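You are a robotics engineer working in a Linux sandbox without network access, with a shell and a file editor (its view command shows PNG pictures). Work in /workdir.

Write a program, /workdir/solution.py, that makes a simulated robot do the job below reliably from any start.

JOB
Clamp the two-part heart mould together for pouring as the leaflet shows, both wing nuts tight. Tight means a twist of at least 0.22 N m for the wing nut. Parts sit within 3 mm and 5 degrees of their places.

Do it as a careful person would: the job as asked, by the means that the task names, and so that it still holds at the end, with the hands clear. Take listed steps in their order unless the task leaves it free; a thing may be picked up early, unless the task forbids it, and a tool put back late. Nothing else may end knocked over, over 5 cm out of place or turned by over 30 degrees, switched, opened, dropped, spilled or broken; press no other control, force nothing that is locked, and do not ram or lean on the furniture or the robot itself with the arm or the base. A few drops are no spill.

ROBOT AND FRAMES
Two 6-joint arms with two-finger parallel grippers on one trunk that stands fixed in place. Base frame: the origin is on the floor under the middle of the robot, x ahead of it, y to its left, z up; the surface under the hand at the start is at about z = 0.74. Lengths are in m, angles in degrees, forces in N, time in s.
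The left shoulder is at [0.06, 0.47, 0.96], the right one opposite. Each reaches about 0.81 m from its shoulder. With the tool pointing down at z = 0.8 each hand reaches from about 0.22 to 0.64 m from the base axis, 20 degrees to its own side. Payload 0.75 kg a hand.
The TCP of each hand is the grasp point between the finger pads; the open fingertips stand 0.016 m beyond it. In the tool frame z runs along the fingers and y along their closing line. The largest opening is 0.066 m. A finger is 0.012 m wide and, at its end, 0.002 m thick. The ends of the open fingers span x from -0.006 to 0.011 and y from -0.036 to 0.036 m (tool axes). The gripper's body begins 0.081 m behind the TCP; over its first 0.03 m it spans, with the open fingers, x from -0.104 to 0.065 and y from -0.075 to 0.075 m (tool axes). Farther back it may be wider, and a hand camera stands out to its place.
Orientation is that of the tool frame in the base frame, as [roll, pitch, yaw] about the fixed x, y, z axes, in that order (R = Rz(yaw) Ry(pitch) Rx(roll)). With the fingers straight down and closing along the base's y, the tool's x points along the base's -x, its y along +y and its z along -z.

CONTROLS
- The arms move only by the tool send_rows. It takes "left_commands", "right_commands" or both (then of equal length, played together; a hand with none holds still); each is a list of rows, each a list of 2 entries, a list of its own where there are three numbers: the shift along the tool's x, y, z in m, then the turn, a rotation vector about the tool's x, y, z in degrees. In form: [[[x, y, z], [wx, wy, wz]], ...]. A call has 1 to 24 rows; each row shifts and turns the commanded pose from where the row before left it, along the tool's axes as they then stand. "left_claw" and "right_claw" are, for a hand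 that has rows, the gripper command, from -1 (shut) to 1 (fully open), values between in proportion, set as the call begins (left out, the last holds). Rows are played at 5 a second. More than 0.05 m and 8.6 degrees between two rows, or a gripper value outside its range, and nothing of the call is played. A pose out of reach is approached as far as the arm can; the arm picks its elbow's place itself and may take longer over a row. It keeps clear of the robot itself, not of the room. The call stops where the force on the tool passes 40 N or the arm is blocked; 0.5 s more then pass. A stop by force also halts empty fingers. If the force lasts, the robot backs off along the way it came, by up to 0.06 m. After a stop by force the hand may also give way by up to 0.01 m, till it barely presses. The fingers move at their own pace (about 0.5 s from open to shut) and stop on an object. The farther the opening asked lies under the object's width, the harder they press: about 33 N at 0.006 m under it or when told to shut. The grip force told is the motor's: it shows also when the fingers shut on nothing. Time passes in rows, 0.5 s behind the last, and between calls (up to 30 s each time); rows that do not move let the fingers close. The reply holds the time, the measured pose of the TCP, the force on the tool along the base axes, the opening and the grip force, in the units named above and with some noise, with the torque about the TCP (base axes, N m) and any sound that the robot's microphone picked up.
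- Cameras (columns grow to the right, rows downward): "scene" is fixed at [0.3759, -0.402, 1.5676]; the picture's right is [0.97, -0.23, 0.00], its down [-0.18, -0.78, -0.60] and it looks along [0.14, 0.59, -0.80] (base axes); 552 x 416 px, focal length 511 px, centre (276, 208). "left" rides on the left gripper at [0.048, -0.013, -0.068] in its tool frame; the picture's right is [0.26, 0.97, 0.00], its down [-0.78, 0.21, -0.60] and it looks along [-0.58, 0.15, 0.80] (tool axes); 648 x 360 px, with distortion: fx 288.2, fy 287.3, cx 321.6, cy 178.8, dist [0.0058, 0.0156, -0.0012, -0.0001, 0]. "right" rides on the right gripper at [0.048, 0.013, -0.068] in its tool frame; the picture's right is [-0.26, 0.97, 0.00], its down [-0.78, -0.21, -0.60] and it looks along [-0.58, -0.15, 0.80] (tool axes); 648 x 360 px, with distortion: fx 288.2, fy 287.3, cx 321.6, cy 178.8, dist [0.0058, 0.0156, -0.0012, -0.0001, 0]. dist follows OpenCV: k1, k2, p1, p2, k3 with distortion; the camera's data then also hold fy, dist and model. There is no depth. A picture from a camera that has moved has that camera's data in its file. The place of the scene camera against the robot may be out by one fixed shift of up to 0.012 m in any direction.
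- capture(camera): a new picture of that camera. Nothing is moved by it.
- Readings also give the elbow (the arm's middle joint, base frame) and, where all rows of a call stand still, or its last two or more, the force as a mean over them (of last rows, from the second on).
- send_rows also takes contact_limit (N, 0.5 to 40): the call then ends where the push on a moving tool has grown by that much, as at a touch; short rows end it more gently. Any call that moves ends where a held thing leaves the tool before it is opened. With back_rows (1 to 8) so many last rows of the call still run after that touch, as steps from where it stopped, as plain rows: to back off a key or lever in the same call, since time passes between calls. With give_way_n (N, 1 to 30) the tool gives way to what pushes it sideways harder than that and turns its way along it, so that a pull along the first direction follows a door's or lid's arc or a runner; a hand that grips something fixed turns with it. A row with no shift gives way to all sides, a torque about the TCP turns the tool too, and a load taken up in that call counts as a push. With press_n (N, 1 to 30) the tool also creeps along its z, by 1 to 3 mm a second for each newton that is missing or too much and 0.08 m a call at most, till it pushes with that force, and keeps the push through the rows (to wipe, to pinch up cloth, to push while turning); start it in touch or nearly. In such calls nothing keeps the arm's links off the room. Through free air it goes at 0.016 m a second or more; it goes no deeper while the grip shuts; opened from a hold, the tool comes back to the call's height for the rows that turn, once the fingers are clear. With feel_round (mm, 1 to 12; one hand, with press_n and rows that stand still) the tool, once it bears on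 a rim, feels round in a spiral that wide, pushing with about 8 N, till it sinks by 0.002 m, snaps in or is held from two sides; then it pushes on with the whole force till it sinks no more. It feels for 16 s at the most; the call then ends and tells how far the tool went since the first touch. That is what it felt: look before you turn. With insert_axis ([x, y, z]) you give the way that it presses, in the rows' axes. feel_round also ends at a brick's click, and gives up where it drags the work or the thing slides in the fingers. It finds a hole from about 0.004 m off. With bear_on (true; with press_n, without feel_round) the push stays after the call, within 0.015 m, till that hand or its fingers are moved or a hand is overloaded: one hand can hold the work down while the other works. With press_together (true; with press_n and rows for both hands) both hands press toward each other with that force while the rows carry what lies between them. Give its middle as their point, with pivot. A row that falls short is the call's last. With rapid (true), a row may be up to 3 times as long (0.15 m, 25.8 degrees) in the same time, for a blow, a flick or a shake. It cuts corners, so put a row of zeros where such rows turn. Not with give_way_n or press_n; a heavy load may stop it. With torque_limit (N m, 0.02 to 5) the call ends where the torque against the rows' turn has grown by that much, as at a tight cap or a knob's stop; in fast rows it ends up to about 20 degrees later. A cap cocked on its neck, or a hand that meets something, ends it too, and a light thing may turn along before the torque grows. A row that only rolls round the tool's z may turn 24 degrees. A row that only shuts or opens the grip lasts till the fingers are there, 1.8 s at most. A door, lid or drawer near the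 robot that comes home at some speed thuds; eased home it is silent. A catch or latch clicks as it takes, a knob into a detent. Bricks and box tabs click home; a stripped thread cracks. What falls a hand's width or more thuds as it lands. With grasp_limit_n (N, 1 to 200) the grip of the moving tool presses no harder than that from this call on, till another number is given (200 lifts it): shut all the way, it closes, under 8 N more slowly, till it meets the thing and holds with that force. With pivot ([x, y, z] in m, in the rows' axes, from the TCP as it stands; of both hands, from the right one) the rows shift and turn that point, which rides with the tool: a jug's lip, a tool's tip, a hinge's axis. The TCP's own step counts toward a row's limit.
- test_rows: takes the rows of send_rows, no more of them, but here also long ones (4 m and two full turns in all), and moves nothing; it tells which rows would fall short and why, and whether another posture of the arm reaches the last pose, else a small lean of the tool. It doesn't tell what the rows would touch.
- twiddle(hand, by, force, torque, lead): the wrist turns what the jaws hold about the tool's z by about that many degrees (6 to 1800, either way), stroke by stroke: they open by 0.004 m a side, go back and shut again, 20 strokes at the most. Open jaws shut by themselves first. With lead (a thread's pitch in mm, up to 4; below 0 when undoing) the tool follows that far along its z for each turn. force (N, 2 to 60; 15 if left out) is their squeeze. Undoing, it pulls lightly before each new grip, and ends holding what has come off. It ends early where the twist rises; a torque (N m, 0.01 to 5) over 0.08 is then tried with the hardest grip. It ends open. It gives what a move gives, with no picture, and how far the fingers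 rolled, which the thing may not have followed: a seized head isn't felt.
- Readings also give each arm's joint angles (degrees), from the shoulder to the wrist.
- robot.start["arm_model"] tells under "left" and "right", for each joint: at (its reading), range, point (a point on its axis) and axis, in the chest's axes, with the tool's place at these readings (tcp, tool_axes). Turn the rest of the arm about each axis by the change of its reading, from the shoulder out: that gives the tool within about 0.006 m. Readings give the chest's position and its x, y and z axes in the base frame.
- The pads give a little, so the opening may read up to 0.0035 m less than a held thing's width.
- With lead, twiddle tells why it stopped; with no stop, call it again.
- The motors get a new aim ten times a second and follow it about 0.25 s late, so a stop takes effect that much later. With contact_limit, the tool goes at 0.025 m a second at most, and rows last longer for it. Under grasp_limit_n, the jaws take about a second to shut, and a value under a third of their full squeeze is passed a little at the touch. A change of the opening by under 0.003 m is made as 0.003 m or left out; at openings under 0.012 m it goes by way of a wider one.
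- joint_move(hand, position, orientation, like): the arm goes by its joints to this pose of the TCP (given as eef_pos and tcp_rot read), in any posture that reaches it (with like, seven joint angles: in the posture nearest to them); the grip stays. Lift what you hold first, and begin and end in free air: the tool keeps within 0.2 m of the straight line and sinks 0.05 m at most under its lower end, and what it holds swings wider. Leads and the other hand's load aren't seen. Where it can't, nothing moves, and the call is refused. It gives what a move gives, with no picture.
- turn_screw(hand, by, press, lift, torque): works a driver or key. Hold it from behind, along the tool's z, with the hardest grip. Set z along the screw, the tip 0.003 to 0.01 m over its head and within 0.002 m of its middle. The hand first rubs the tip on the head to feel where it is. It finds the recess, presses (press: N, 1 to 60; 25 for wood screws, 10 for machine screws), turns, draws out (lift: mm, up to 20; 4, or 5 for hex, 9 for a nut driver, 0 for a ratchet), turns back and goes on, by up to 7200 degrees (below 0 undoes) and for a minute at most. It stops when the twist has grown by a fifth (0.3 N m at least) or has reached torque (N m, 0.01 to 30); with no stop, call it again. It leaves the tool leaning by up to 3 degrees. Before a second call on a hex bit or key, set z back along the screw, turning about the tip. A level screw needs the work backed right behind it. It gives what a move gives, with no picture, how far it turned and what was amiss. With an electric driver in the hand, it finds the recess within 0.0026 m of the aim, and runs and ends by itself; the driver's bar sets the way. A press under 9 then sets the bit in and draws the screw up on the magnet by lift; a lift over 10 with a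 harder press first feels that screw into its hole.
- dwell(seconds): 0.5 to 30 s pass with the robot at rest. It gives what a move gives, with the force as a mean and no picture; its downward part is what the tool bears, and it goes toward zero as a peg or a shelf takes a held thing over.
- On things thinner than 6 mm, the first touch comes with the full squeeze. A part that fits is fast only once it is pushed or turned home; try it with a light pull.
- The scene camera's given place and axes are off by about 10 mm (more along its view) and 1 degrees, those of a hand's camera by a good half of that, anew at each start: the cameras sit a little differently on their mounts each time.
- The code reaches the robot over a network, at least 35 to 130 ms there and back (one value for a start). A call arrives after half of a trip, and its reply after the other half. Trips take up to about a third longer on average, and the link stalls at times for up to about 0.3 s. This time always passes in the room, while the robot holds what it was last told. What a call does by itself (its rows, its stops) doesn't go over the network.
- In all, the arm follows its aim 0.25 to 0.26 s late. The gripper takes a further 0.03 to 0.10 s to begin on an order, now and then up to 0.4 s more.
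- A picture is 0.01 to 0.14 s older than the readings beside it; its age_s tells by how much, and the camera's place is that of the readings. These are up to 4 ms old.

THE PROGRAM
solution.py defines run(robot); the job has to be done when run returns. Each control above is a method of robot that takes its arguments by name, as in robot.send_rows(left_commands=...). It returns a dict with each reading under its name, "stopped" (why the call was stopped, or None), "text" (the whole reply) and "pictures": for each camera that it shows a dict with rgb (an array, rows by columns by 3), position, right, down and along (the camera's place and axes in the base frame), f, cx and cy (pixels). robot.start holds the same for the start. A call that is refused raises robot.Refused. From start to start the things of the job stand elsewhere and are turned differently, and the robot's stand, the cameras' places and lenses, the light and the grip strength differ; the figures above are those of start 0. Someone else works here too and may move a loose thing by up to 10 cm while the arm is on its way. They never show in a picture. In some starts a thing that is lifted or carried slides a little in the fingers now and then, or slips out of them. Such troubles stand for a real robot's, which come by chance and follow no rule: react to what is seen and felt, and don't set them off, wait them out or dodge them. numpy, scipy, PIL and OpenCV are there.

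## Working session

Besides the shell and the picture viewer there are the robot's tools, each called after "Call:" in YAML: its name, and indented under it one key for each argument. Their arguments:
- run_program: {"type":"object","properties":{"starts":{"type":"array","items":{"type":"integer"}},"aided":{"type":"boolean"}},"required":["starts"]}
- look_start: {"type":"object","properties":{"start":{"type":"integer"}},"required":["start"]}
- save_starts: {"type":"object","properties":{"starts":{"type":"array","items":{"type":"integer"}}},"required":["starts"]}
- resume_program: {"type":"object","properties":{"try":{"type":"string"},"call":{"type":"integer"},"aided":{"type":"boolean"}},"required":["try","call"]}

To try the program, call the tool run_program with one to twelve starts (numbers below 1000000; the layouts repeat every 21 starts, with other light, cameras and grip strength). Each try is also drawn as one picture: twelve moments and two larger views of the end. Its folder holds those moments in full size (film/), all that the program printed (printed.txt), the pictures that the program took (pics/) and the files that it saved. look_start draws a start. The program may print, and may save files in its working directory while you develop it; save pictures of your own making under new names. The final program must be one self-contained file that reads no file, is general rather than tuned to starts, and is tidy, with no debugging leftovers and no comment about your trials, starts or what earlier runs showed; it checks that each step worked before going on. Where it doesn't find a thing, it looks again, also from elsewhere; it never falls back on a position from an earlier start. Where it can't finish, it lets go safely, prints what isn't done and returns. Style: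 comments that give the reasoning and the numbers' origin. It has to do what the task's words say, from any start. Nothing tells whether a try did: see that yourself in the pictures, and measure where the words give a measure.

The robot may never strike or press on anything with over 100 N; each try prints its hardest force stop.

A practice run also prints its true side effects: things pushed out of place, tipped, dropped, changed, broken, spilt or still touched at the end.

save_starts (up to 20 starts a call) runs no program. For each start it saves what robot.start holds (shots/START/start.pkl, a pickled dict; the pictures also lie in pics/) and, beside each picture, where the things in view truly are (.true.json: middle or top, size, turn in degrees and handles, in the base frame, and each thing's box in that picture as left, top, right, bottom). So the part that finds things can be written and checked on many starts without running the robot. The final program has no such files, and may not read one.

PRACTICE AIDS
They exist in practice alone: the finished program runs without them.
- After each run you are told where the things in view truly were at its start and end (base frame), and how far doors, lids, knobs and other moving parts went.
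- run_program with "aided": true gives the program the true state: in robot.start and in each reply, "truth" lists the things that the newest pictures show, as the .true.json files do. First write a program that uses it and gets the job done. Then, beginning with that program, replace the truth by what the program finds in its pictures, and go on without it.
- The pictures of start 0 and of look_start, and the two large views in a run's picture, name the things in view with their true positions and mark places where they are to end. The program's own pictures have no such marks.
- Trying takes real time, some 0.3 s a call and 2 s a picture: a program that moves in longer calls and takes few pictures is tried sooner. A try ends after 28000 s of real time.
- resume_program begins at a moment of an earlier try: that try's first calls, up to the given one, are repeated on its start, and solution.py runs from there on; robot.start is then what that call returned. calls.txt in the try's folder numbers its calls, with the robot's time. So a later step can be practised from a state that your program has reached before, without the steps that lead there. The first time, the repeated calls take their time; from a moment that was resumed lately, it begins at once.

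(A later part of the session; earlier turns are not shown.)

```bash
cd /workdir/dev; cat src/f_arm.py; cat wrap.py
```

```text
# ---------------------------------------------------------------- moving an arm

class Trouble(Exception):
    """A step did not work out. The job looks again and tries it anew."""


class Refusal(Trouble):
    """The robot would not make a move."""


DOWN = np.array([0, 0, -1.0])


def tool_reading(reply, hand):
    return frame(reply[hand + "_eef_pos"], Rotation.from_euler("xyz", reply[hand + "_tcp_rot"], degrees=True).as_matrix())


def shoulder_of(start, hand):
    return shift(*np.round(np.add(start["arm_model"][hand]["point"][1], start["chest position"]), 3))


def mount_of(start, hand):
    data = start["pictures"][hand]
    axes = Rotation.from_matrix(np.c_[data["right"], data["down"], data["along"]]).as_matrix()
    return inv(tool_reading(start, hand)) @ frame(data["position"], axes)


def across(way, length):
    """Weights for the errors that count on a line of approach. A turn about it counts at a lever of `length`."""
    weights = np.zeros((6, 6))
    weights[:3, :3], weights[3:, 3:] = np.eye(3) - np.outer(way, way), length * np.outer(way, way) + 0.005 * np.eye(3)
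    return weights


class Arm:
    """Drives one arm by its joints, with the sag and the friction of each joint allowed for."""

    def __init__(self, robot, world, hand):
        self.robot, self.world, self.hand = robot, world, hand
        self.shoulder = shoulder_of(robot.start, hand)
        self.mirror = np.array([-1, 1, 1, -1, 1, -1] if hand == "left" else [1] * 6)  # how the readings count each joint
        self.read(robot.start)
        self.command = self.q

    @property
    def q(self):
        return self.world.q[self.hand]

    @property
    def tool(self):
        return self.world.where(self.hand)

    @property
    def width(self):
        return self.world.opening[self.hand]

    def band(self, q):
        return friction_band(q, 0.2 * (self.world.held(self.hand) in SOFT))

    def read(self, reply):
        """The pose readings are finer than those of the joints, so the joint angles are taken from them."""
        q = inverse(inv(self.shoulder) @ tool_reading(reply, self.hand))[0]
        if reply[self.hand + "_joint angles"][5] < 0:
            q = q * [1, 1, 1, 1, -1, 1] - np.pi * np.sign(q) * [0, 0, 0, 1, 0, 1]
        self.world.moved(self.hand, q)
        self.reply, self.world.opening[self.hand] = reply, reply[self.hand + "_grip_width"]

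    def call(self, control, **arguments):
        """Gives whether the call ran to its end."""
        try:
            self.read(getattr(self.robot, control)(**arguments))
        except self.robot.Refused as refusal:
            note("REFUSED", refusal, deg(self.q), arguments)  #D
            raise Refusal(f"{control} was refused: {refusal}") from refusal
        stopped, held = self.reply["stopped"], self.world.held(self.hand)
        if stopped:
            note("STOP", stopped)  #D
            self.command = self.q
        if held and self.width < 0.002:
            self.world.forget(held)
            raise Trouble(f"{held} slipped out")
        if stopped and (held or "passed its limit" in stopped):
            raise Trouble(stopped)
        return not stopped

    def aim(self, command, halvings=3):
        """A long move that the robot refuses may still be possible in parts."""
        T, like = self.shoulder @ forward(command), np.insert(deg(command) * self.mirror, 2, 0)
        before, self.command = self.command, command
        try:
            return self.call("joint_move", hand=self.hand, position=T[:3, 3].tolist(), like=like.tolist(),
                             orientation=Rotation.from_matrix(T[:3, :3]).as_euler("xyz", degrees=True).tolist())
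        except Refusal:
            self.command = before
            if halvings == 0:
                self.world.shunned += [(self.hand, command)] * 3
                raise
            self.aim((before + command) / 2, halvings - 1)
            return self.aim(command, halvings - 1)

    def roll(self, angle, opening, pace=23, **limits):
        """Set the fingers, then turn the last joint alone by so many degrees, `pace` of them in a row."""
        count = min(int(np.ceil(abs(angle) / pace)), 21)
        rows = [[[0, 0, 0], [0, 0, 0]]] * 3 + [[[0, 0, 0], [0, 0, angle / max(count, 1)]]] * count
        self.command = self.command + rad([0, 0, 0, 0, 0, angle])
        claw = float(np.clip(2 * opening / WIDEST - 1, -1, 1))
        return self.call("send_rows", **{self.hand + "_commands": rows, self.hand + "_claw": claw}, **limits)

    def grip(self, opening):
        if abs(self.width - opening) > 0.002:
            self.roll(0, opening)

    def look(self, survey=False):
        """Gives the names of the things that a new picture shows."""
        self.call("dwell", seconds=0.5)  # the soft joints settle only after a move has returned
        return self.world.see(self.hand, self.robot.capture(camera=self.hand)["pictures"][self.hand], survey)

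    def goto(self, q):
        """A joint that is to move is sent to the edge of its friction band, the others keep their strain."""
        middle, half = self.band(q)
        way, strained = q - self.q, np.clip(self.command - self.q - middle, -half, half)
        return self.aim(q + middle + np.where(np.abs(way) > rad(0.04), np.sign(way) * half, strained))

    def joints(self, tool):
        """Joint angles for a pose in free air, drawn toward the shoulder and kept within the joints' ranges."""
        toward = np.r_[self.shoulder[:2, 3] - tool[:2, 3], 0]
        q, reach = self.world.joints_for(self.hand, shift(*np.outer(toward / np.linalg.norm(toward), np.arange(0, 0.2, 0.002))) @ tool)
        q = q[np.argmax((reach < 0.599) & (q[:, 1] < rad(68.5)))]
        return np.clip(q, rad([-170, -100, 5, -170, 3, -171]), rad([170, 68.5, 172, 170, 123, 171]))

    def travel(self, goal):
        """Go to a pose by the lowest way that clears everything, since a slip from low down does no harm."""
        relief, name = Relief(self.world), self.world.held(self.hand)
        load = apply(self.world.pose[name], bulk(kind_of(name))) if name else np.zeros((0, 3))
        ways, start, end = [], self.q, self.joints(goal)
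        for up, down in sorted(itertools.product([0, 0.03, 0.06, 0.1, 0.15, 0.22], repeat=2), key=sum):
            way = [start] + [self.joints(raised(T, dz)) for T, dz in ((self.tool, up), (goal, down)) if dz] + [end]
            legs = [relief.gap_in_passing(self.world.tool_at(self.hand, np.linspace(a, b, 25)), self.width, load)
                    for a, b in zip(way, way[1:])]
            gap = legs[1 if up else 0].min()
            if not up and not down and np.abs(end - start).max() < rad(12):  # a short step needs no more room than its ends have
                gap += max(0, 0.015 - min(legs[0][0], legs[0][-1]))
            ways.append((min(gap, 0.012), way))
            if gap >= 0.012:
                break
        gap, way = max(ways, key=lambda w: w[0])
        note("travel", len(way) - 1, round(gap, 3))  #D
        for q in way[1:]:
            self.goto(q)

    def withdraw(self, way, distances):
        """Move along a straight line. A short first step takes up the joints' slack, which would bend the line."""
        start = self.tool
        for distance in distances:
            self.goto(self.joints(shift(*way * distance) @ start))

    def miss(self, goal, point, q=None):
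        """Shift of a point of the tool from where the goal has it, and the tool's turn from the goal's."""
        return difference(self.world.tool_at(self.hand, self.q if q is None else q) @ shift(*point), goal @ shift(*point))

    def solve(self, goal, point, joints, weights):
        """The joint angles that come nearest to the goal when only some joints move."""
        q = self.q.copy()
        for _ in range(3):
            error = weights @ self.miss(goal, point, q)
            J = np.array([weights @ self.miss(goal, point, q + 1e-5 * np.eye(6)[j]) - error for j in joints]).T / 1e-5
            q[joints] -= np.linalg.lstsq(J, error, rcond=None)[0]
        return q

    def steer(self, goal, point):
        """The waist sticks and slips by a millimetre, so the wrist makes up for its small errors."""
        q = self.joints(goal)
        if abs(q[0] - self.q[0]) < rad(0.22) and np.abs(q - self.q).max() < rad(5):
            q = np.clip(self.solve(goal, point, [1, 2, 3, 4, 5], np.diag([1, 1, 1, 0.02, 0.02, 0.02])), q - rad(3), q + rad(3))
        self.goto(q)

    def align(self, goal, point, way, tolerance, length=0.0):
        """Bring a point of the tool onto its line of approach. The wrist's joints have the finest steps."""
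        weights = across(way, length)
        trace = []  #D
        for _ in range(6):
            miss = self.miss(goal, point)
            error = np.linalg.norm(weights @ miss)
            trace.append(round(error / MM, 1))  #D
            if error < tolerance:
                break
            if error > 0.003 or np.linalg.norm(miss[3:]) > rad(2):
                self.steer(shift(*way * (miss[:3] @ way)) @ goal, point)
            else:
                self.aim(self.command + self.solve(goal, point, [3, 4, 5], weights) - self.q)
        note("  align", trace)  #D

    def advance(self, goal, point, way, step, within=0.001, nudges=1):
        """Close in on a pose along a line, in measured steps. Gives the distance left where something stops the tool.

        Sent far beyond an obstacle, the soft wrist would give way sideways. So a stalled arm is only
        nudged down, by about 2 N.
        """
        stalls, left = 0, -self.miss(goal, point)[:3] @ way
        trace = []  #D
        while left > within and stalls <= nudges:
            if stalls:
                self.aim(self.command + rad([0, 0.22, 0.12, 0, 0, 0]))
            else:
                self.steer(shift(*way * min(step - left, 0)) @ goal, point)
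            before, left = left, -self.miss(goal, point)[:3] @ way
            stalls = stalls + 1 if before - left < 0.0006 else 0
            trace.append(tuple((self.miss(goal, point)[:3] / MM).round(1).tolist()))  #D
        note("  advance", trace)  #D
        return left

    def settle(self, goal, point, length, within, least, most):
        """Lower a part until it bears. Where that is on a rim, the wrist drags it to and fro until it drops in."""
        def sink(aside):
            return self.advance(shift(*aside, -0.0035) @ goal, point, DOWN, 0.003, nudges=0) - 0.0035

        lowest = left = sink([0, 0])
        drag, k = 0.001, 0
        while k < least or left > within and k < most:
            k += 1
            # Steps by the golden angle cross the middle each time, and cover a disc of 2 mm radius evenly.
            aside, start = 0.00055 * np.sqrt(k) * np.array([np.cos(2.4 * k), np.sin(2.4 * k)]), self.miss(goal, point)[:2]
            way, spin = aside - start, 0.001 * np.sin(1.5 * k) / length if length else 0
            pulled = np.r_[aside + drag * way / np.linalg.norm(way), 0, 0, 0, spin]
            q = self.solve(nudged(goal @ shift(*point), pulled) @ shift(*-point), point, [3, 4, 5], across(DOWN, length))
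            middle, half = self.band(q)
            self.aim(np.r_[self.command[:3] + rad([0, 0.015, 0]), (q + middle + np.sign(q - self.q) * half)[3:]])
            miss, before = self.miss(goal, point), left
            # The wrist yields about 1 mm to a newton, so it has to aim beyond the spot by as much as the rim drags.
            left, drag = miss[2], np.clip(drag + 0.6 * (aside - miss[:2]) @ way / np.linalg.norm(way), 0, 0.0035)
            note("  feel", aside / MM, miss[:3] / MM, round(drag / MM, 1))  #D
            if before - left > 0.001:
                left = sink(miss[:2])
            if length and left < lowest - 0.001:  # a slab that has begun to enter is worth some more
                lowest, most = left, max(most, k + 3)
        if k:  # take the wrist's strain off the part
            self.aim(np.r_[self.command[:3], (self.q + self.band(self.q)[0])[3:]])
        return left


# ---- development wrapper
import pickle, time, traceback, base64, copy, zlib
np.set_printoptions(precision=2, suppress=True, linewidth=200)
OUT = open('out.txt', 'w'); DEV = dict(n=0, t=0, truth={}, log=[], sees=[], t0=time.time())
NAME = {'clamp base': 'base', 'pink mould half': 'pink', 'blue mould half': 'blue', 'clamp bar': 'bar', 'parts block': 'block', 'pouring funnel': 'funnel', 'wing nut': 'nut', 'core pin': 'pin'}
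CEN = dict(base=34.5, pink=10, blue=9, bar=4, block=10, funnel=25, nut=10.5, pin=17)
def note(*a):
    _note(*a)
    if a and a[0]=='TROUBLE':
        DEV['tr']=DEV.get('tr',0)+1
        if DEV['tr']>MAXTR: raise KeyboardInterrupt
    if DEV['n']>MAXN and a[0]!='END': raise KeyboardInterrupt
def _note(*a): print(f"{DEV['n']:4d}", *[[round(float(x), 2) for x in v] if isinstance(v, list) and v and isinstance(v[0], float) else v for v in a], file=OUT, flush=True)
def state(job):
    views, job.world.views = job.world.views, []; pic = job.world.__dict__.pop('picture', None)
    s = dict(job={k: (None if k == 'route' else v) for k, v in job.__dict__.items() if k not in ('arms', 'world')}, world=job.world.__dict__, n=DEV['n'],
             arms={h: {k: ({a: b for a, b in v.items() if a not in ('pictures', 'truth', 'arm_model')} if k == 'reply' else v) for k, v in a.__dict__.items() if k not in ('robot', 'world')} for h, a in job.arms.items()})
    s = pickle.dumps(s); job.world.views = views; return zlib.compress(s)
def checkpoint(job, label):
    note('=====', label, f"t={DEV['t']} real={time.time() - DEV['t0']:.0f}"); open(f"cp_{DEV['n']}.pkl", 'wb').write(state(job))
    if label == STOP_AT: raise KeyboardInterrupt
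class Rec:
    def __init__(s, robot): s.r = robot; s.start = robot.start; s.Refused = robot.Refused
    def __getattr__(s, name):
        def f(**k):
            rep = getattr(s.r, name)(**k); DEV['n'] += 1; DEV['t'] = rep.get('t', DEV['t'])
            if 'truth' in rep and name == 'capture': DEV['truth'] = rep['truth']
            ex = [l for l in rep['text'].split('\n') if not l.startswith(('t:', 'left_', 'right_', 'chest', 'left j', 'right j', 'taken', 'stopped'))]
            if ex: note('  TEXT', ex)
            DEV['log'].append((DEV['n'], name, k, {a: b for a, b in rep.items() if a not in ('pictures', 'text')}))
            return rep
        return f
def errors(W, names):
    out = {}
    for n in names:
        k = kind_of(n); C = [t for t in DEV['truth'] if NAME.get(t['name']) == k]
        if not C or not W.knows(n): continue
        T = W.where(n); c = apply(T, np.array([[0, 0, CEN[k] * MM]]))[0]; t = min(C, key=lambda t: np.linalg.norm(c - t['centre']))
        out[n] = np.r_[(c - t['centre']) * 1e3, 0 if k in ROUND else (deg(np.arctan2(T[1, 0], T[0, 0])) - t['yaw'] + 90) % 180 - 90, deg(np.arccos(min(T[2, 2], 1))) - t['tilt']]
    return out
_see = World.see
def see(W, hand, data, survey=False):
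    before = pickle.dumps({k: v for k, v in W.__dict__.items() if k not in ('views', 'bare', 'clutter', 'picture')})
    shown = _see(W, hand, data, survey); pic = W.picture; n = DEV['n']
    DEV['sees'].append((n, hand, before, {**data, 'rgb': cv2.imencode('.png', data['rgb'])[1]}, DEV['truth']))
    sc = 1.5; im = cv2.resize(np.clip(pic.rgb[..., ::-1] * (.6 + .4 * pic.clear[..., None]), 0, 255).astype(np.uint8), None, fx=sc, fy=sc, interpolation=cv2.INTER_CUBIC)
    for m, s in pic.sightings.items():
        if s.count:
            for u, w in zip(*s.marks): cv2.circle(im, tuple(np.round(((u + .5) * sc - .5) * 8).astype(int)), 7, (0, 255, 0) if w > .5 else (0, 0, 255), -1, cv2.LINE_AA, 3)
            u = s.marks[0].mean(0) * sc; cv2.putText(im, f'{m} {s.support:.2f}', (int(u[0]) - 20, int(u[1]) - 15), 0, .6, (0, 255, 255) if s.trusted() else (0, 0, 255), 2)
    cv2.putText(im, f'{n} {hand}', (4, 22), 0, .8, (255, 255, 255), 2); cv2.imwrite(f'v{n:04d}.jpg', im, [cv2.IMWRITE_JPEG_QUALITY, 88])
    E = errors(W, shown); F = (W.watched, SEATS[W.watched].host) if W.watched else ()
    note('  see', hand[0], ' '.join(f"{m}{'' if s.trusted() else '!'}{'^' if W.parent.get(m) in HANDS else ''}:{s.support:.2f}/{s.count}" + (str(E[m].round(1)) if m in E and (m in F or np.abs(E[m][:3]).max() > 12) else '') for m, s in pic.sightings.items() if s.count and (m in F or survey or not s.trusted() and s.count > 30)))
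    return shown
World.see = see
def run(robot):
    r = Rec(robot)
    try:
        if RESUME is None: job = Job(r)
        else:
            s = pickle.loads(zlib.decompress(base64.b64decode(RESUME))); job = Job.__new__(Job); job.__dict__ = s['job']; job.world = World.__new__(World); job.world.__dict__ = s['world']; job.arms = {}; DEV['n'] = s['n']
            for h in HANDS: a = job.arms[h] = Arm.__new__(Arm); a.__dict__ = s['arms'][h]; a.robot, a.world = r, job.world
        MAIN(job)
    except KeyboardInterrupt: pass
    except Exception: note(traceback.format_exc()); print(traceback.format_exc()[-300:])
    finally:
        note('END', f"t={DEV['t']} real={time.time() - DEV['t0']:.0f}"); pickle.dump(DEV['log'], open('log.pkl', 'wb')); pickle.dump(DEV['sees'], open('sees.pkl', 'wb'))
def MAIN(job):
    try: job.assemble()
    except Unfinished as e: note('UNFINISHED', e); print('UNFINISHED', e)
    job.leave()
```

```bash
cd /workdir/dev; cat src/d_world.py
```

```text
# ---------------------------------------------------------------- what is known of the world

class Seat:
    """A part's place: on which other part, where on it (mm), from what height it is guided, and with how much play."""

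    def __init__(self, layer, host, x, z, entry, play, length=0):
        self.layer, self.host, self.pose = layer, host, shift(x * MM, 0, z * MM)
        self.entry, self.play, self.length = entry * MM, play, length * MM


SEATS = {
    "pink": Seat(0, "base", 0, 12, 5, 0.5, 59),
    "pin 1": Seat(0, "pink", -PIN_HOLE, 3, 11, 0.2), "pin 2": Seat(0, "pink", PIN_HOLE, 3, 11, 0.2),
    "blue": Seat(1, "pink", 0, 20, 17, 0.7, PIN_HOLE),
    "bar": Seat(2, "base", 0, 50, 19, 0.5, STUD),
    # A loose nut sinks nearly 4 mm onto its stud, until the threads meet.
    "nut 1": Seat(3, "base", -STUD, 65.35, 4, 0.2), "nut 2": Seat(3, "base", STUD, 65.35, 4, 0.2),
    "funnel": Seat(4, "bar", 0, -10.1, 18, 0.8)}
BAR_TOP, PITCH = 58 * MM, 1.25 * MM


def spread(mm, degrees):
    """Variances of a shift and a turn, from their deviations (one or three numbers each)."""
    return np.r_[np.broadcast_to(mm, 3) * MM, rad(np.broadcast_to(degrees, 3))] ** 2


def kind_of(name):
    return name.split()[0]


def shape_of(name):
    return SHAPES[kind_of(name)]


def resting(kind, tilt, height=0.0):
    """A part tilted about its x, with its middle over the origin and its lowest point at a height."""
    shape, T = SHAPES[kind], turn(0, rad(tilt))
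    return shift(0, -(T[1, :3] @ shape.middle), height - apply(T, shape.corners)[:, 2].min()) @ T


# The ways in which a part can lie: as it is used, on its side, or upside down.
RESTS = {kind: [resting(kind, tilt) for tilt in tilts] for kind, tilts in dict(
    base=[0], pink=[0], blue=[0], bar=[0], block=[0], pin=[0, 90], nut=[90, 0, 117, 180], funnel=[0, 65, 180]).items()}
AREA = dict(base=17500e-6, pink=6600e-6, blue=6600e-6, bar=8200e-6, block=7500e-6, pin=80e-6, nut=350e-6, funnel=1800e-6)  # from above
LOOK_ALIKE = dict(tan=["brown"], brown=["tan", "orange"], orange=["brown"], brass=["orange"])
ROUND, SOFT, SLABS = ("pin", "funnel"), ("pink", "blue"), ("base", "pink", "blue", "bar", "block")
PINS, NUTS = ("pin 1", "pin 2"), ("nut 1", "nut 2")
THINGS = ("base", "pink", "blue", "bar", "block", "funnel") + PINS + NUTS + ("rest",)
WORK_AREA = np.array([[0.16, -0.52], [0.80, 0.60]])
PLATFORM = 0.18  # up to this x the robot's platform, 0.1 m high, overhangs the table
CELL, MAP_CORNER, MAP_SIZE = 0.002, np.array([0.0, -0.7]), (480, 700)  # maps of the table: rows along x, columns along y
PADS = np.array([3.2, 0, 11]) * MM  # where a held part sits in the tool's frame

# The readings are off by a constant of each joint, a misplaced shoulder and a misplaced camera.
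# What those don't explain (SLACK) changes as the arm moves. All are deviations measured over many postures.
JOINT_ERROR = rad([0.5, 0.3, 0.35, 1.8, 1.5, 2.5]) ** 2
SHOULDER_ERROR, MOUNT_ERROR, SLACK = spread([4, 3, 2], 0.3), spread(6, 0.45), spread(0.35, 0.13)
ON_TABLE, SHOVED = spread([40, 40, 0.2], [0.15, 0.15, 15]), spread([6, 6, 0.3], [0.3, 0.3, 7])
LEANING, DRAGGED = spread([0, 0, 5], [6, 6, 0]), spread([0.4, 0.4, 0], [0, 0, 0.25])
SLIPPED, ASKEW, SPUN = spread([3, 0.2, 3], [0.5, 7, 0.5]), spread(3, 5), spread(0, [0, 0, 25])
SWUNG, PROUD = spread(0.3, [0.5, 18, 0.5]), spread([1.5, 1.5, 6], 1)  # a pin in the fingers, and at its hole
# How well the pads fix a thing, in the tool's axes. Round edges fix it less well than flat sides.
GRIPPED = {None: spread([1, 0.15, 0.4], [0.4, 1, 0.25]), "pin": spread([0.4, 0.1, 0.4], [0.5, 2.5, 0.5]),
           "nut": spread([0.8, 0.6, 0.8], [4, 5, 4]), "funnel": spread([1, 0.2, 0.6], [1, 2.5, 1])}


class World:
    """One Kalman filter over the errors of both arms and the poses of all things.

    Each node has a pose in its parent's frame (the table, a hand or another thing) and six errors.
    A sighting of a known thing thus also corrects the arm that carries the camera.
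    """

    def __init__(self, shoulders, mounts):
        names = [f"{hand}{part}" for hand in HANDS for part in (" shoulder", " joints", "", " camera")] + list(THINGS)
        self.slot = {name: slice(6 * k, 6 * k + 6) for k, name in enumerate(names)}
        self.P = np.zeros((6 * len(names),) * 2)
        self.parent, self.pose = {}, {}
        self.q, self.offsets = {h: np.zeros(6) for h in HANDS}, {h: np.zeros(6) for h in HANDS}
        self.opening, self.table_colour = dict.fromkeys(HANDS, 0.066), dict.fromkeys(HANDS)
        self.calibrated = []
        self.watched = None  # the thing being worked on, which is likelier than the others to have moved
        self.doubted = []  # (kind, place) where a closer look has not shown a thing; twice rules the place out
        self.shunned = []  # (hand, joint angles) of postures that have led to trouble
        self.misses, self.last = dict.fromkeys(THINGS, 0), {}  # pictures that lacked a thing; where a lost one was
        self.proof = dict.fromkeys(THINGS, 0.0)  # how well the best picture has borne each thing out
        self.views, self.bare, self.clutter = [], np.zeros(MAP_SIZE, bool), np.zeros(MAP_SIZE, np.float32)
        for hand in HANDS:
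            self.put(hand + " shoulder", None, shoulders[hand], SHOULDER_ERROR)
            self.put(hand + " joints", hand + " shoulder", np.eye(4), JOINT_ERROR)
            self.put(hand, hand + " joints", np.eye(4), SLACK)
            self.put(hand + " camera", hand, mounts[hand], MOUNT_ERROR)

    def put(self, name, parent, pose, variances):
        self.parent[name], self.pose[name] = parent, pose
        self.P[self.slot[name]] = self.P[:, self.slot[name]] = 0
        self.loosen(name, variances)

    def disturbance(self, name, variances):
        """Covariance of a shift and a turn.

        A held thing turns about the pads. As a nut turns, it rolls on the table, or sinks on its stud.
        """
        A, variances = np.eye(6), variances * np.ones(6)
        if name in THINGS and self.parent[name] in HANDS:
            A[:3, 3:] = np.cross(np.eye(3), self.pose[name][:3, 3] - PADS).T
        A[2, 5] += self.on_stud(name) * PITCH / (2 * np.pi)
        roll = np.r_[0, 0, 0, self.pose[name][:2, 2], 0] * (name in NUTS and self.parent[name] is None)
        return A * variances @ A.T + 4 * variances[5] * np.outer(roll, roll)

    def loosen(self, name, variances):
        self.P[self.slot[name], self.slot[name]] += self.disturbance(name, variances)

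    def forget(self, name):
        """What sits on a forgotten thing comes back with it."""
        self.last[name], self.misses[name], self.proof[name] = self.where(name), 0, 0.0
        del self.parent[name], self.pose[name]

    def doubt(self, name):
        """Forget a thing that may never have been where it seemed."""
        if self.knows(name):
            self.forget(name)
        if name in self.last:
            self.doubted.append((kind_of(name), self.last[name][:2, 3]))

    def knows(self, name):
        return name is None or name in self.pose and self.knows(self.parent[name])

    def things(self):
        return [name for name in THINGS if self.knows(name)]

    def held(self, hand):
        return next((name for name in THINGS if self.parent.get(name) == hand), None)

    def stack(self):
        """The slabs of the mould so far, from the bottom up."""
        return ["base"] + [name for name in ("pink", "blue", "bar") if self.parent.get(name) == SEATS[name].host]

    def state(self):
        return dict(self.parent), dict(self.pose), dict(self.offsets), self.P.copy()

    def restore(self, state):
        self.parent, self.pose, self.offsets, self.P = map(copy.copy, state)

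    def on_stud(self, name):
        return name in NUTS and self.parent.get(name) == "base"

    def shape(self, name):
        """The silicone halves give by 2 mm in a grip."""
        return shape_of(name).squeezed(53.9 * MM) if name in SOFT and self.parent[name] in HANDS else shape_of(name)

    def locate(self, name):
        """Pose in the base frame, and how the errors move it (as a twist about the frame's origin)."""
        if name is None:
            return np.eye(4), np.zeros((6, len(self.P)))
        T, J = self.locate(self.parent[name])
        if name.endswith("joints"):
            hand = name.split()[0]
            q = self.q[hand] + self.offsets[hand]
            tool, shoulder = T @ forward(q), T[:3, 3]
            arm = T @ turn(2, q[0])
            elbow, wrist = arm @ turn(1, q[1] + KNEE) @ shift(z=UPPER), tool @ shift(z=-HAND) @ turn(2, -q[5])
            axes = np.array([arm[:3, 2], arm[:3, 1], arm[:3, 1], (arm @ turn(1, q[1] + q[2]))[:3, 2], wrist[:3, 1], wrist[:3, 2]])
            J[:, self.slot[name]] = np.c_[np.cross([shoulder, shoulder, elbow[:3, 3]] + [wrist[:3, 3]] * 3, axes), axes].T
            return tool, J
        R, T = T[:3, :3], T @ self.pose[name]
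        J[:, self.slot[name]] = np.block([[R, np.cross(T[:3, 3], R.T).T], [np.zeros((3, 3)), R]])
        return T, J

    def where(self, name):
        return self.locate(name)[0]

    def relative(self, viewer, name):
        """A node's pose in another's frame, and how the errors nudge it."""
        (A, JA), (B, JB) = self.locate(viewer), self.locate(name)
        J = JB - JA
        return inv(A) @ B, np.vstack([A[:3, :3].T @ (J[:3] + np.cross(J[3:].T, B[:3, 3]).T), A[:3, :3].T @ J[3:]])

    def attach(self, name, parent):
        """Let a thing move with another parent from now on, where it is."""
        pose, J = self.relative(parent, name)
        F = np.eye(len(self.P))
        F[self.slot[name]] = J
        self.P, self.parent[name], self.pose[name] = F @ self.P @ F.T, parent, pose

    def clamp(self, name, hand):
        """The shut pads have centred a thing between them and turned it flush with them. A nut's wing tips stick as they are."""
        self.attach(name, hand)
        R = self.pose[name][:3, :3]
        across = {"nut": np.eye(3)[1], **dict.fromkeys(ROUND, [0, 1, 0] - R[1, 2] * R[:, 2])}.get(kind_of(name), R[:, 1])
        axis = np.cross(across / np.linalg.norm(across), [0, np.sign(across[1]), 0])
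        flush = twist(np.r_[PADS, axis / np.sinc(np.arcsin(np.linalg.norm(axis)) / np.pi)]) @ shift(*-PADS) @ self.pose[name]
        flush[1, 3] = 0
        index = np.arange(len(self.P))[self.slot[name]][[1, 3, 5]]
        self.pose[name], self.P[index], self.P[:, index] = flush, 0, 0
        self.loosen(name, GRIPPED.get(kind_of(name), GRIPPED[None]))

    def moved(self, hand, q):
        keep, slot = np.exp(-np.linalg.norm(q - self.q[hand]) / 0.4), self.slot[hand]
        self.q[hand], self.pose[hand] = q, twist(untwist(self.pose[hand]) * keep)
        self.P[slot] *= keep
        self.P[:, slot] *= keep
        self.loosen(hand, SLACK * (1 - keep**2))

    def joints_for(self, hand, tool):
        """The joint readings at which the tool truly has these poses, and the wrist's reach there."""
        q, reach = inverse(inv(self.pose[hand + " shoulder"]) @ tool @ inv(self.pose[hand]))
        return q - self.offsets[hand], reach

    def tool_at(self, hand, q):
        return self.pose[hand + " shoulder"] @ forward(q + self.offsets[hand]) @ self.pose[hand]

    def fuse(self, camera, name, sighting, floor):
        """Iterated Kalman update. `floor` is the error of a sighting that no number of edges averages out."""
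        soften = np.linalg.inv(np.eye(6) + sighting.information @ floor)
        information, pull = soften @ sighting.information, soften @ sighting.pull
        poses, offsets, x = dict(self.pose), dict(self.offsets), np.zeros(len(self.P))
        for _ in range(3):
            pose, J = self.relative(camera, name)
            gain = self.P @ J.T @ np.linalg.inv(np.eye(6) + information @ J @ self.P @ J.T)
            x = gain @ (pull + information @ (difference(sighting.pose, pose) + J @ x))
            self.pose = {n: nudged(T, x[self.slot[n]]) for n, T in poses.items()}
            self.offsets = {h: offsets[h] + x[self.slot[h + " joints"]] for h in HANDS}
        self.P -= gain @ information @ J @ self.P
        self.P = (self.P + self.P.T) / 2

    # ------------------------------------------------------------ looking

    def see(self, hand, data, survey=False):
        """Update everything that a picture shows and search it for what is missing. Gives the names of what it shows."""
        picture, camera = Picture(data, self.table_colour[hand]), hand + " camera"
        self.table_colour[hand] = picture.table_colour
        self.picture, picture.sightings = picture, {}  #D
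        if not self.held(hand):
            self.calibrate(picture, hand)
        picture.hide_fingers(inv(self.pose[camera]), self.opening[hand])
        self.follow_mould(picture, camera)
        shown = [name for name in self.things() if shape_of(name).colour and self.knows(name) and self.follow(picture, camera, name)]
        shown += [name for name in THINGS[:-1] if name not in self.pose and self.discover(picture, camera, name)]
        if survey:
            # A poor fit may be a look-alike, so the search for a better one goes on.
            shown += [name for name in THINGS[:-1] if 0 < self.proof[name] < 0.8 and self.parent[name] is None
                      and self.discover(picture, camera, name)]
            self.views.append((hand, self.q[hand], picture))
            picture.keep_only("table")
        return shown

    def chart(self):
        """Map the unknown things: wherever the survey's pictures show neither bare table nor a known thing."""
        in_view = np.zeros(MAP_SIZE, bool)
        for hand, q, picture in self.views:
            eye, bare = inv(self.tool_at(hand, q) @ self.pose[hand + " camera"]), (picture.colours["table"] > 0.5).astype(np.uint8)
            known = np.zeros_like(bare)
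            for name in self.things():
                for V, _ in shape_of(name).pieces:
                    picture.paint(known, apply(eye @ self.where(name), V), 1)
            cells = np.moveaxis(np.indices(MAP_SIZE), 0, -1) * CELL + MAP_CORNER
            points = apply(eye, np.dstack([cells, np.full(MAP_SIZE, TABLE)]))
            pixels = picture.project(points)
            seen = (picture.sample(picture.clear, pixels) > 0.99) & (points[..., 2] > 0)
            self.bare |= seen & (picture.sample(bare | cv2.dilate(known, np.ones((7, 7))), pixels) > 0)
            in_view |= seen
        # Specks of paint are no obstacle. The rest is taken as 40 mm high at its edge, and as steep as the leaflet.
        taken = cv2.morphologyEx((~self.bare).astype(np.uint8), cv2.MORPH_OPEN, np.ones((5, 5)))
        inside = cv2.distanceTransform(taken, cv2.DIST_L2, 5) * CELL
        in_view[:round((PLATFORM + 0.04) / CELL)] = False  # its shadow
        self.clutter = (taken * np.minimum(0.04 + 1.8 * inside * in_view, 0.28)).astype(np.float32)
        self.clutter[:round(PLATFORM / CELL)] = 0.1

    def sight(self, picture, camera, name, shape, upset=None):
        """The best fit of a node within what is known of its pose, widened by an upset: (thing, further variances)."""
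        expected, J = self.relative(camera, name)
        pixel = np.linalg.norm(expected[:3, 3]) / picture.f[0]
        floor = np.diag(spread(0.2 * pixel / MM, 0.12))
        doubt = J @ self.P @ J.T + floor
        if upset:
            doubt += J[:, self.slot[upset[0]]] @ self.disturbance(*upset) @ J[:, self.slot[upset[0]]].T
        others = self.neighbours(camera, name) if name in THINGS else ()
        root = np.linalg.cholesky(doubt)
        blur = (np.linalg.norm(root[:3]) + shape.radius * np.linalg.norm(root[3:])) / pixel / 3
        start, rng = expected, np.random.default_rng(0)
        while blur > 0.8:  # narrow the search down, from blurred colour maps to sharp ones
            tries = nudged(start, np.vstack([np.zeros(6), rng.normal(size=(500, 6)) @ root.T]))
            start = tries[outline_scores(picture, shape, tries, np.clip(round(blur), 1, 6), others).argmax()]
            root, blur = root / 3, blur / 3
        sighting = Sighting(picture, shape, expected, doubt, others, start)
        if upset:  # that search may overshoot a small slip
            sighting = max(sighting, Sighting(picture, shape, expected, doubt, others, reaches=(5, 3, 2)), key=lambda s: s.hits)
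        sighting.floor = floor
        return sighting

    def neighbours(self, camera, name):
        """The things that may hide a part of this one."""
        eye, out = inv(self.where(camera)), []
        middle = apply(eye @ self.where(name), shape_of(name).middle[None])[0]
        for other in self.things():
            if other != name and shape_of(other).colour:
                T = eye @ self.where(other)
                centre = apply(T, shape_of(other).middle[None])[0]
                nearest = middle * np.clip(centre @ middle / (middle @ middle), 0, 1)
                if np.linalg.norm(centre - nearest) < shape_of(name).radius + shape_of(other).radius:
                    # A pin shows down to the floor of its heart.
                    out.append((self.shape(other), T @ shift(z=-6 * MM * (name in PINS and other == "pink"))))
        return out

    def calibrate(self, picture, hand):
        """The fingers in the picture tell where the camera sits on the hand."""
        case = hand, round(self.opening[hand], 2)
        if self.calibrated.count(case) >= 3:  # more pictures at one opening would tell nothing new
            return
        sighting = self.sight(picture, hand + " camera", hand, finger_edges(self.opening[hand]))
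        if sighting.support > 0.7 and sighting.surprise < 40:
            self.calibrated.append(case)
            self.fuse(hand + " camera", hand, sighting, sighting.floor)

    def framed(self, picture, camera, name):
        middle = apply(self.relative(camera, name)[0], shape_of(name).middle[None])[0]
        margin = (shape_of(name).radius + 0.02) / max(middle[2], 0.01) * picture.f
        return middle[2] > 0.03 and (np.abs(picture.project(middle) - picture.centre) < picture.centre + margin).all()

    def follow_mould(self, picture, camera):
        """A push moves the whole mould. Where it fits badly, each of its slabs may tell how far, and all of them judge that."""
        slabs = [name for name in self.stack() if self.knows(name) and self.framed(picture, camera, name)]

        def agreement():
            sightings = [self.sight(picture, camera, name, shape_of(name)) for name in slabs]
            return sum(s.hits for s in sightings), sum(s.count for s in sightings)

        hits, count = agreement()
        if hits < 0.4 * count:
            enough, before, best = 1.7 * hits + 45, self.state(), self.state()  # more than a single edge could give
            for name in slabs:
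                sighting = self.sight(picture, camera, name, shape_of(name), ("base", SHOVED))
                if sighting.trusted():
                    self.loosen("base", SHOVED)
                    self.fuse(camera, name, sighting, sighting.floor)
                    hits, count = agreement()
                    if hits > max(enough, 0.5 * count):
                        enough, best = hits, self.state()
                        note("  shoved", name, round(hits), count)  #D
                    self.restore(before)
            self.restore(best)

    def mistakable(self, camera, name):
        """A pin's hole can pass for the pin seen end on, and for the tip of one that is held close over it."""
        if name not in PINS or not self.knows("pink"):
            return False
        if self.parent[name] in HANDS:
            return (np.abs(self.relative("pink", name)[0][:3, 3]) < [0.045, 0.015, 0.031]).all()
        eye = self.relative(name, camera)[0][:3, 3] - shape_of(name).middle
        return self.parent[name] == "pink" and eye[2] > np.cos(rad(14)) * np.linalg.norm(eye)

    def follow(self, picture, camera, name):
        shape, parent, watched = self.shape(name), self.parent[name], name == self.watched
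        if not self.framed(picture, camera, name) or self.mistakable(camera, name):
            return False
        sighting = other = self.sight(picture, camera, name, shape)
        if sighting.support < (0.9 if watched else 0.6) or sighting.surprise > 30:
            # Beside the place where it is expected, try one that a push or a slip may have left it in.
            in_hand, at_seat = (SWUNG, PROUD) if name in PINS else (SLIPPED, SPUN if self.on_stud(name) else ASKEW)
            upset = in_hand if parent in HANDS else at_seat if parent else SHOVED
            other = self.sight(picture, camera, name, shape, (name, upset))
            better = other.hits > (1.12 if watched and upset is not PROUD else 1.4) * sighting.hits + 6 or sighting.surprise > 30
            if better and other.trusted() and (watched or other.support > 0.75 and other.in_view > 0.5):
                sighting = other
                self.loosen(name, upset)
                note("  upset", name)  #D
        picture.sightings[name] = sighting  #D
        if watched and name in NUTS and parent is None and 0.25 < sighting.support < 0.65 and self.tumbled(picture, camera, name, sighting):
            return True
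        absent = sighting.count > 30 and sighting.in_view > 0.35 and max(sighting.support, other.support) < 0.3
        # The edges of a heart and of its hole bear out up to half of a pin that isn't there.
        shown = sighting.trusted() and (sighting.support > 0.6 or name not in PINS or parent != "pink")
        if shown:
            if watched or sighting.support > 0.6:
                self.fuse(camera, name, sighting, sighting.floor)
            self.misses[name], self.proof[name] = 0, max(self.proof[name], sighting.score())
        elif (parent is None or name in PINS and parent not in HANDS) and absent:
            self.misses[name] += 1
            if self.misses[name] == 2:
                self.forget(name)
        return shown

    def tumbled(self, picture, camera, name, sighting):
        """The wings of a nut that has tipped over on its hub still fit the old pose. A fresh search has to beat that fit."""
        before = self.state()
        self.forget(name)
        self.proof[name] = sighting.score()
        found = self.discover(picture, camera, name)
        if not found:
            self.restore(before)
        return found

    def perches(self, name):
        """The free places on other things where this one fits: (that thing, pose on it, variances)."""
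        places, snug = [], spread([0.5, 0.5, 0.3], 1)
        if name in PINS:  # the holes at either end of the block
            places += [("block", shift(x * MM, 0, 8 * MM), snug) for x in (-45, -5, 5, 45)]
        if name in NUTS and name in self.last:  # anywhere along its stud
            places += [("base", SEATS[name].pose @ shift(z=z * MM) @ turn(2, rad(yaw)), spread([0.4, 0.4, 1.5], [4 * (z > 0)] * 2 + [9]))
                       for z, yaw in grid([3, 0, -3, -6], np.arange(0, 180, 20))]
        elif name in SEATS and name in self.last:
            places += [(SEATS[name].host, SEATS[name].pose, snug)]
        taken = [self.where(other)[:3, 3] for other in self.things() if kind_of(other) == kind_of(name)]
        places = [(place, (self.where(place[0]) @ place[1])[:3, 3]) for place in places if self.knows(place[0])]
        # An empty hole can pass for a pin seen end on, so a lost thing is only sought on perches near where it was.
        return [place for place, point in places if all(np.linalg.norm(point - other) > 0.02 for other in taken)
                and (name not in self.last or np.linalg.norm(point[:2] - self.last[name][:2, 3]) < 0.12)]

    def patches(self, picture, camera, colour):
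        """Size in pixels and line of sight of each patch of a colour that no known thing explains."""
        eye, mask = self.where(camera), (picture.colours[colour] * picture.clear > 0.55).astype(np.uint8)
        for other in self.things():
            if shape_of(other).colour in (colour, *LOOK_ALIKE.get(colour, ())):
                for V, _ in shape_of(other).pieces:
                    picture.paint(mask, apply(inv(eye) @ self.where(other), V), 0)
        _, _, stats, centres = cv2.connectedComponentsWithStats(cv2.morphologyEx(mask, cv2.MORPH_CLOSE, np.ones((3, 3))))
        rays = np.c_[(centres - picture.centre) / picture.f, np.ones(len(centres))] @ eye[:3, :3].T
        return [(area, ray) for area, ray in zip(stats[1:, cv2.CC_STAT_AREA], rays[1:]) if ray[2] < -0.3 and area > 20]

    def floors(self, name, eye, ray):
        """Heights over the table of what a thing on this line of sight may lie on. Only one that has been moved leaves its own."""
        if name in self.stack()[1:]:
            return [dict(pink=12, blue=32, bar=50)[name] * MM]
        heights = [12 * MM * (name == "bar")]
        if name in self.last:
            heights += [0.0] * (name == "bar")
            for other in filter(self.knows, SLABS):
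                T, V = self.where(other), shape_of(other).pieces[0][0]
                top = apply(T, V)[:, 2].max()
                point = apply(inv(T), (eye + (top - eye[2]) / ray[2] * ray)[None])[0]
                if (np.abs(point[:2]) < V[:, :2].max(0) + 0.01).all():
                    heights += [top - TABLE] + [top - TABLE - 6 * MM] * (other == "pink")  # in a heart
        return heights

    def ruled_out(self, name, place):
        """Where a loose thing isn't sought. The leaflet, which is clutter on the map, has pictures of all parts, and a nut at a stud isn't loose."""
        studs = [(self.where("base") @ SEATS[nut].pose)[:2, 3] for nut in NUTS if name in NUTS and self.knows("base")]
        return ((place < WORK_AREA[0]).any() or (place > WORK_AREA[1]).any() or any(np.linalg.norm(place - stud) < 0.011 for stud in studs)
                or name in self.last and place[0] > PLATFORM + 0.04 and self.clutter[tuple(((place - MAP_CORNER) / CELL).astype(int))] > 0.05
                or sum(kind == kind_of(name) and np.linalg.norm(place - other) < 0.03 for kind, other in self.doubted) > 1)

    def lying(self, picture, camera, name):
        """The likeliest ways in which a thing may lie at the unexplained patches of its colour."""
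        kind, shape, eye, guesses = kind_of(name), shape_of(name), self.where(camera), []
        for area, ray in self.patches(picture, camera, shape.colour):
            for floor, rest in itertools.product(self.floors(name, eye[:3, 3], ray), RESTS[kind]):
                upright = rest[2, 2] ** 2 > 0.99
                height = apply(rest, shape.middle[None])[0, 2] * (1 + (upright and kind == "pin"))  # only a pin's top has its colour
                depth = (TABLE + floor + height - eye[2, 3]) / ray[2]
                place, pixel = (eye[:3, 3] + depth * ray)[:2], depth / picture.f[0]
                if not 0.3 < area * pixel**2 / AREA[kind] < 3.5 or self.ruled_out(name, place):
                    continue
                blur = np.clip(round(AREA[kind] ** 0.5 / pixel / 13), 1, 6)
                places = place + grid(*[[0, -1, 1, -2, 2, -3, 3]] * 2) * 1.3 * blur * pixel
                for yaw in [0] if upright and kind in ROUND else np.arange(0, 180 if upright else 360, 7.5 if upright else 15):
                    poses = on_table(*places.T, rad(yaw)) @ raised(rest, floor)
                    scores = outline_scores(picture, shape, inv(eye) @ poses, blur, against=None if floor else "table")
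                    guesses.append((scores.max() * (1 if rest is RESTS[kind][0] else 0.85), floor, poses[scores.argmax()]))
        # What has fallen onto something may lean on it.
        return [(None, pose, ON_TABLE / [64, 64, 1, 1, 1, 9] + LEANING * (name in self.last and (floor > 0 or name == "bar")))
                for score, floor, pose in sorted(guesses, key=lambda guess: -guess[0])[:4] if score > 0.2]

    def discover(self, picture, camera, name):
        """Search a picture for a thing. The base is sought by the slab on top of it."""
        best, before, face = None, self.state(), self.stack()[-1] if name == "base" else name
        for parent, pose, variances in self.perches(name) + self.lying(picture, camera, face):
            if face != name:
                pose, variances = raised(pose, TABLE - pose[2, 3]), ON_TABLE / [64, 64, 1, 1, 1, 9]
            if name in SLABS and name in self.last and (self.where(parent) @ pose)[:3, 0] @ self.last[name][:3, 0] < 0:
                pose = pose @ HALF_TURN  # so that what sits on it stays at the same end
            self.put(name, parent, pose, variances)
            sighting = self.sight(picture, camera, face, shape_of(face))
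            usual = parent or abs(pose[2, 2] - RESTS[kind_of(name)][0][2, 2]) < 0.1
            score = sighting.score() + 0.05 * bool(parent) - 0.12 * (not usual)
            enough = best[0] if best else max(0.55, self.proof[name] + 0.1)
            if sighting.trusted() and sighting.in_view > (0.35 if parent else 0.7) and score > enough and not self.mistakable(camera, name):
                best = score, sighting, parent, pose, variances
        self.restore(before)
        if best is None or best[2] and best[1].support < (0.6 if name in NUTS else 0.72):
            return False
        self.proof[name], sighting, parent, pose, variances = best
        self.put(name, parent, pose, variances if parent else np.maximum(variances, ON_TABLE))
        self.fuse(camera, face, sighting, sighting.floor)
        picture.sightings[face] = sighting  #D
        note("  found", name, round(self.proof[name], 2), self.where(name)[:3, 3].round(3))  #D
        if name == "bar" and name not in self.last:
            self.put("rest", name, shift(z=-12 * MM), spread(0.1, 0.1))
            self.attach("rest", None)
        return True
```

```bash
cd /workdir/dev; for f in ../runs/04[2-7]_start*/out.txt; do grep -v TEXT $f | grep -B3 -E "TROUBLE.*(slipped out|left the tool)" | cut -c1-90 | awk -v f=$(basename $(dirname $f)) '{a[NR%4]=$0} /TROUBLE/{printf "%s |", f; for(i=1;i<=4;i++){s=a[(NR+i)%4]; gsub(/ +/," ",s); printf "%s |", substr(s,1,44)}; print ""}'; done | head -50; ls -d ../runs/04[2-7]_start* | wc -l
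```

```text
042_start64 | 33 align [0.7] | 34 width 0.0534 | 36 STOP stopped (left hand): the held thing | 36 TROUBLE pink slipped out |
042_start79 | 299 destination [ 0.42 -0.06 0.79] True | 299 travel 2 0.012 | 300 STOP stopped (right hand): the held thi | 300 TROUBLE bar slipped out |
043_start150 | 345 advance [(-0.7, -4.4, 9.8), (-1.3, -1.5 | 345 align [1.0] | 346 width 0.0429 | 349 TROUBLE bar slipped out |
043_start86 | 340 destination [ 0.29 -0.18 0.74] False | 340 travel 1 0.012 | 341 STOP stopped (right hand): the held thi | 341 TROUBLE nut 1 slipped out |
043_start91 | 531 see r nut 2^:0.81/95[ 1.6 -0.5 1. 0.8 - | 533 advance [(-0.3, -0.2, 12.6), (-1.3, -1. | 536 STOP stopped (right hand): the held thi | 536 TROUBLE stopped (right hand): the held  |
045_start130 | 52 destination [0.33 0.04 0.74] False | 52 travel 1 0.012 | 53 STOP stopped (left hand): the held thing | 53 TROUBLE stopped (left hand): the held th |
045_start130 | 52 travel 1 0.012 | 53 STOP stopped (left hand): the held thing | 53 TROUBLE stopped (left hand): the held th | 54 TROUBLE pink slipped out |
045_start137 | 452 align [1.2, 1.0, 0.9, 1.2, 1.5, 1.3] | 453 width 0.0362 | 454 STOP stopped (right hand): the held thi | 454 TROUBLE nut 1 slipped out |
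045_start137 | 506 align [1.1, 1.0, 0.9, 0.2] | 507 width 0.0365 | 508 STOP stopped (right hand): the held thi | 508 TROUBLE nut 1 slipped out |
045_start143 | 264 destination [ 0.45 -0.04 0.77] True | 264 travel 2 0.012 | 266 STOP stopped (right hand): the held thi | 266 TROUBLE blue slipped out |
045_start148 | 203 advance [(-1.6, 5.4, 8.9), (-1.0, 2.1,  | 203 align [1.0] | 204 width 0.0433 | 207 TROUBLE bar slipped out |
045_start148 | 268 advance [(-0.3, -0.2, 10.1), (-0.3, -0. | 268 align [0.4] | 269 width 0.0428 | 272 TROUBLE bar slipped out |
045_start170 | 425 advance [(-1.2, 4.4, 8.5), (-0.1, 1.3,  | 425 align [0.2] | 426 width 0.0375 | 429 TROUBLE nut 1 slipped out |
045_start189 | 351 upset bar | 351 see l base:0.97/25[ 4.6 -1.4 -0.2 -0.1  | 352 STOP stopped (left hand): the held thin | 352 TROUBLE bar slipped out |
045_start196 | 211 align [2.4, 2.8, 0.9] | 212 width 0.0533 | 214 STOP stopped (left hand): the held thin | 214 TROUBLE blue slipped out |
046_start134 | 240 advance [(-0.6, 4.6, 8.6), (0.1, 1.6, 3 | 240 align [1.3] | 241 width 0.0437 | 244 TROUBLE bar slipped out |
046_start134 | 272 destination [ 0.27 -0.2 0.74] False | 272 travel 3 0.012 | 273 STOP stopped (left hand): the held thin | 273 TROUBLE bar slipped out |
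046_start62 | 281 destination [0.3 0.28 0.74] False | 281 travel 3 0.012 | 282 STOP stopped (left hand): the held thin | 282 TROUBLE bar slipped out |
047_start173 | 326 align [0.5] | 327 width 0.0363 | 328 STOP stopped (right hand): the held thi | 328 TROUBLE stopped (right hand): the held  |
047_start180 | 351 align [0.5] | 352 width 0.0377 | 354 STOP stopped (right hand): the held thi | 354 TROUBLE nut 1 slipped out |
047_start188 | 203 advance [(-3.5, -5.4, 7.3), (1.2, -2.0, | 203 align [1.4] | 204 width 0.0428 | 207 TROUBLE bar slipped out |
047_start210 | 373 align [0.6] | 374 width 0.0303 | 375 STOP stopped (left hand): the held thin | 375 TROUBLE nut 1 slipped out |
72
```

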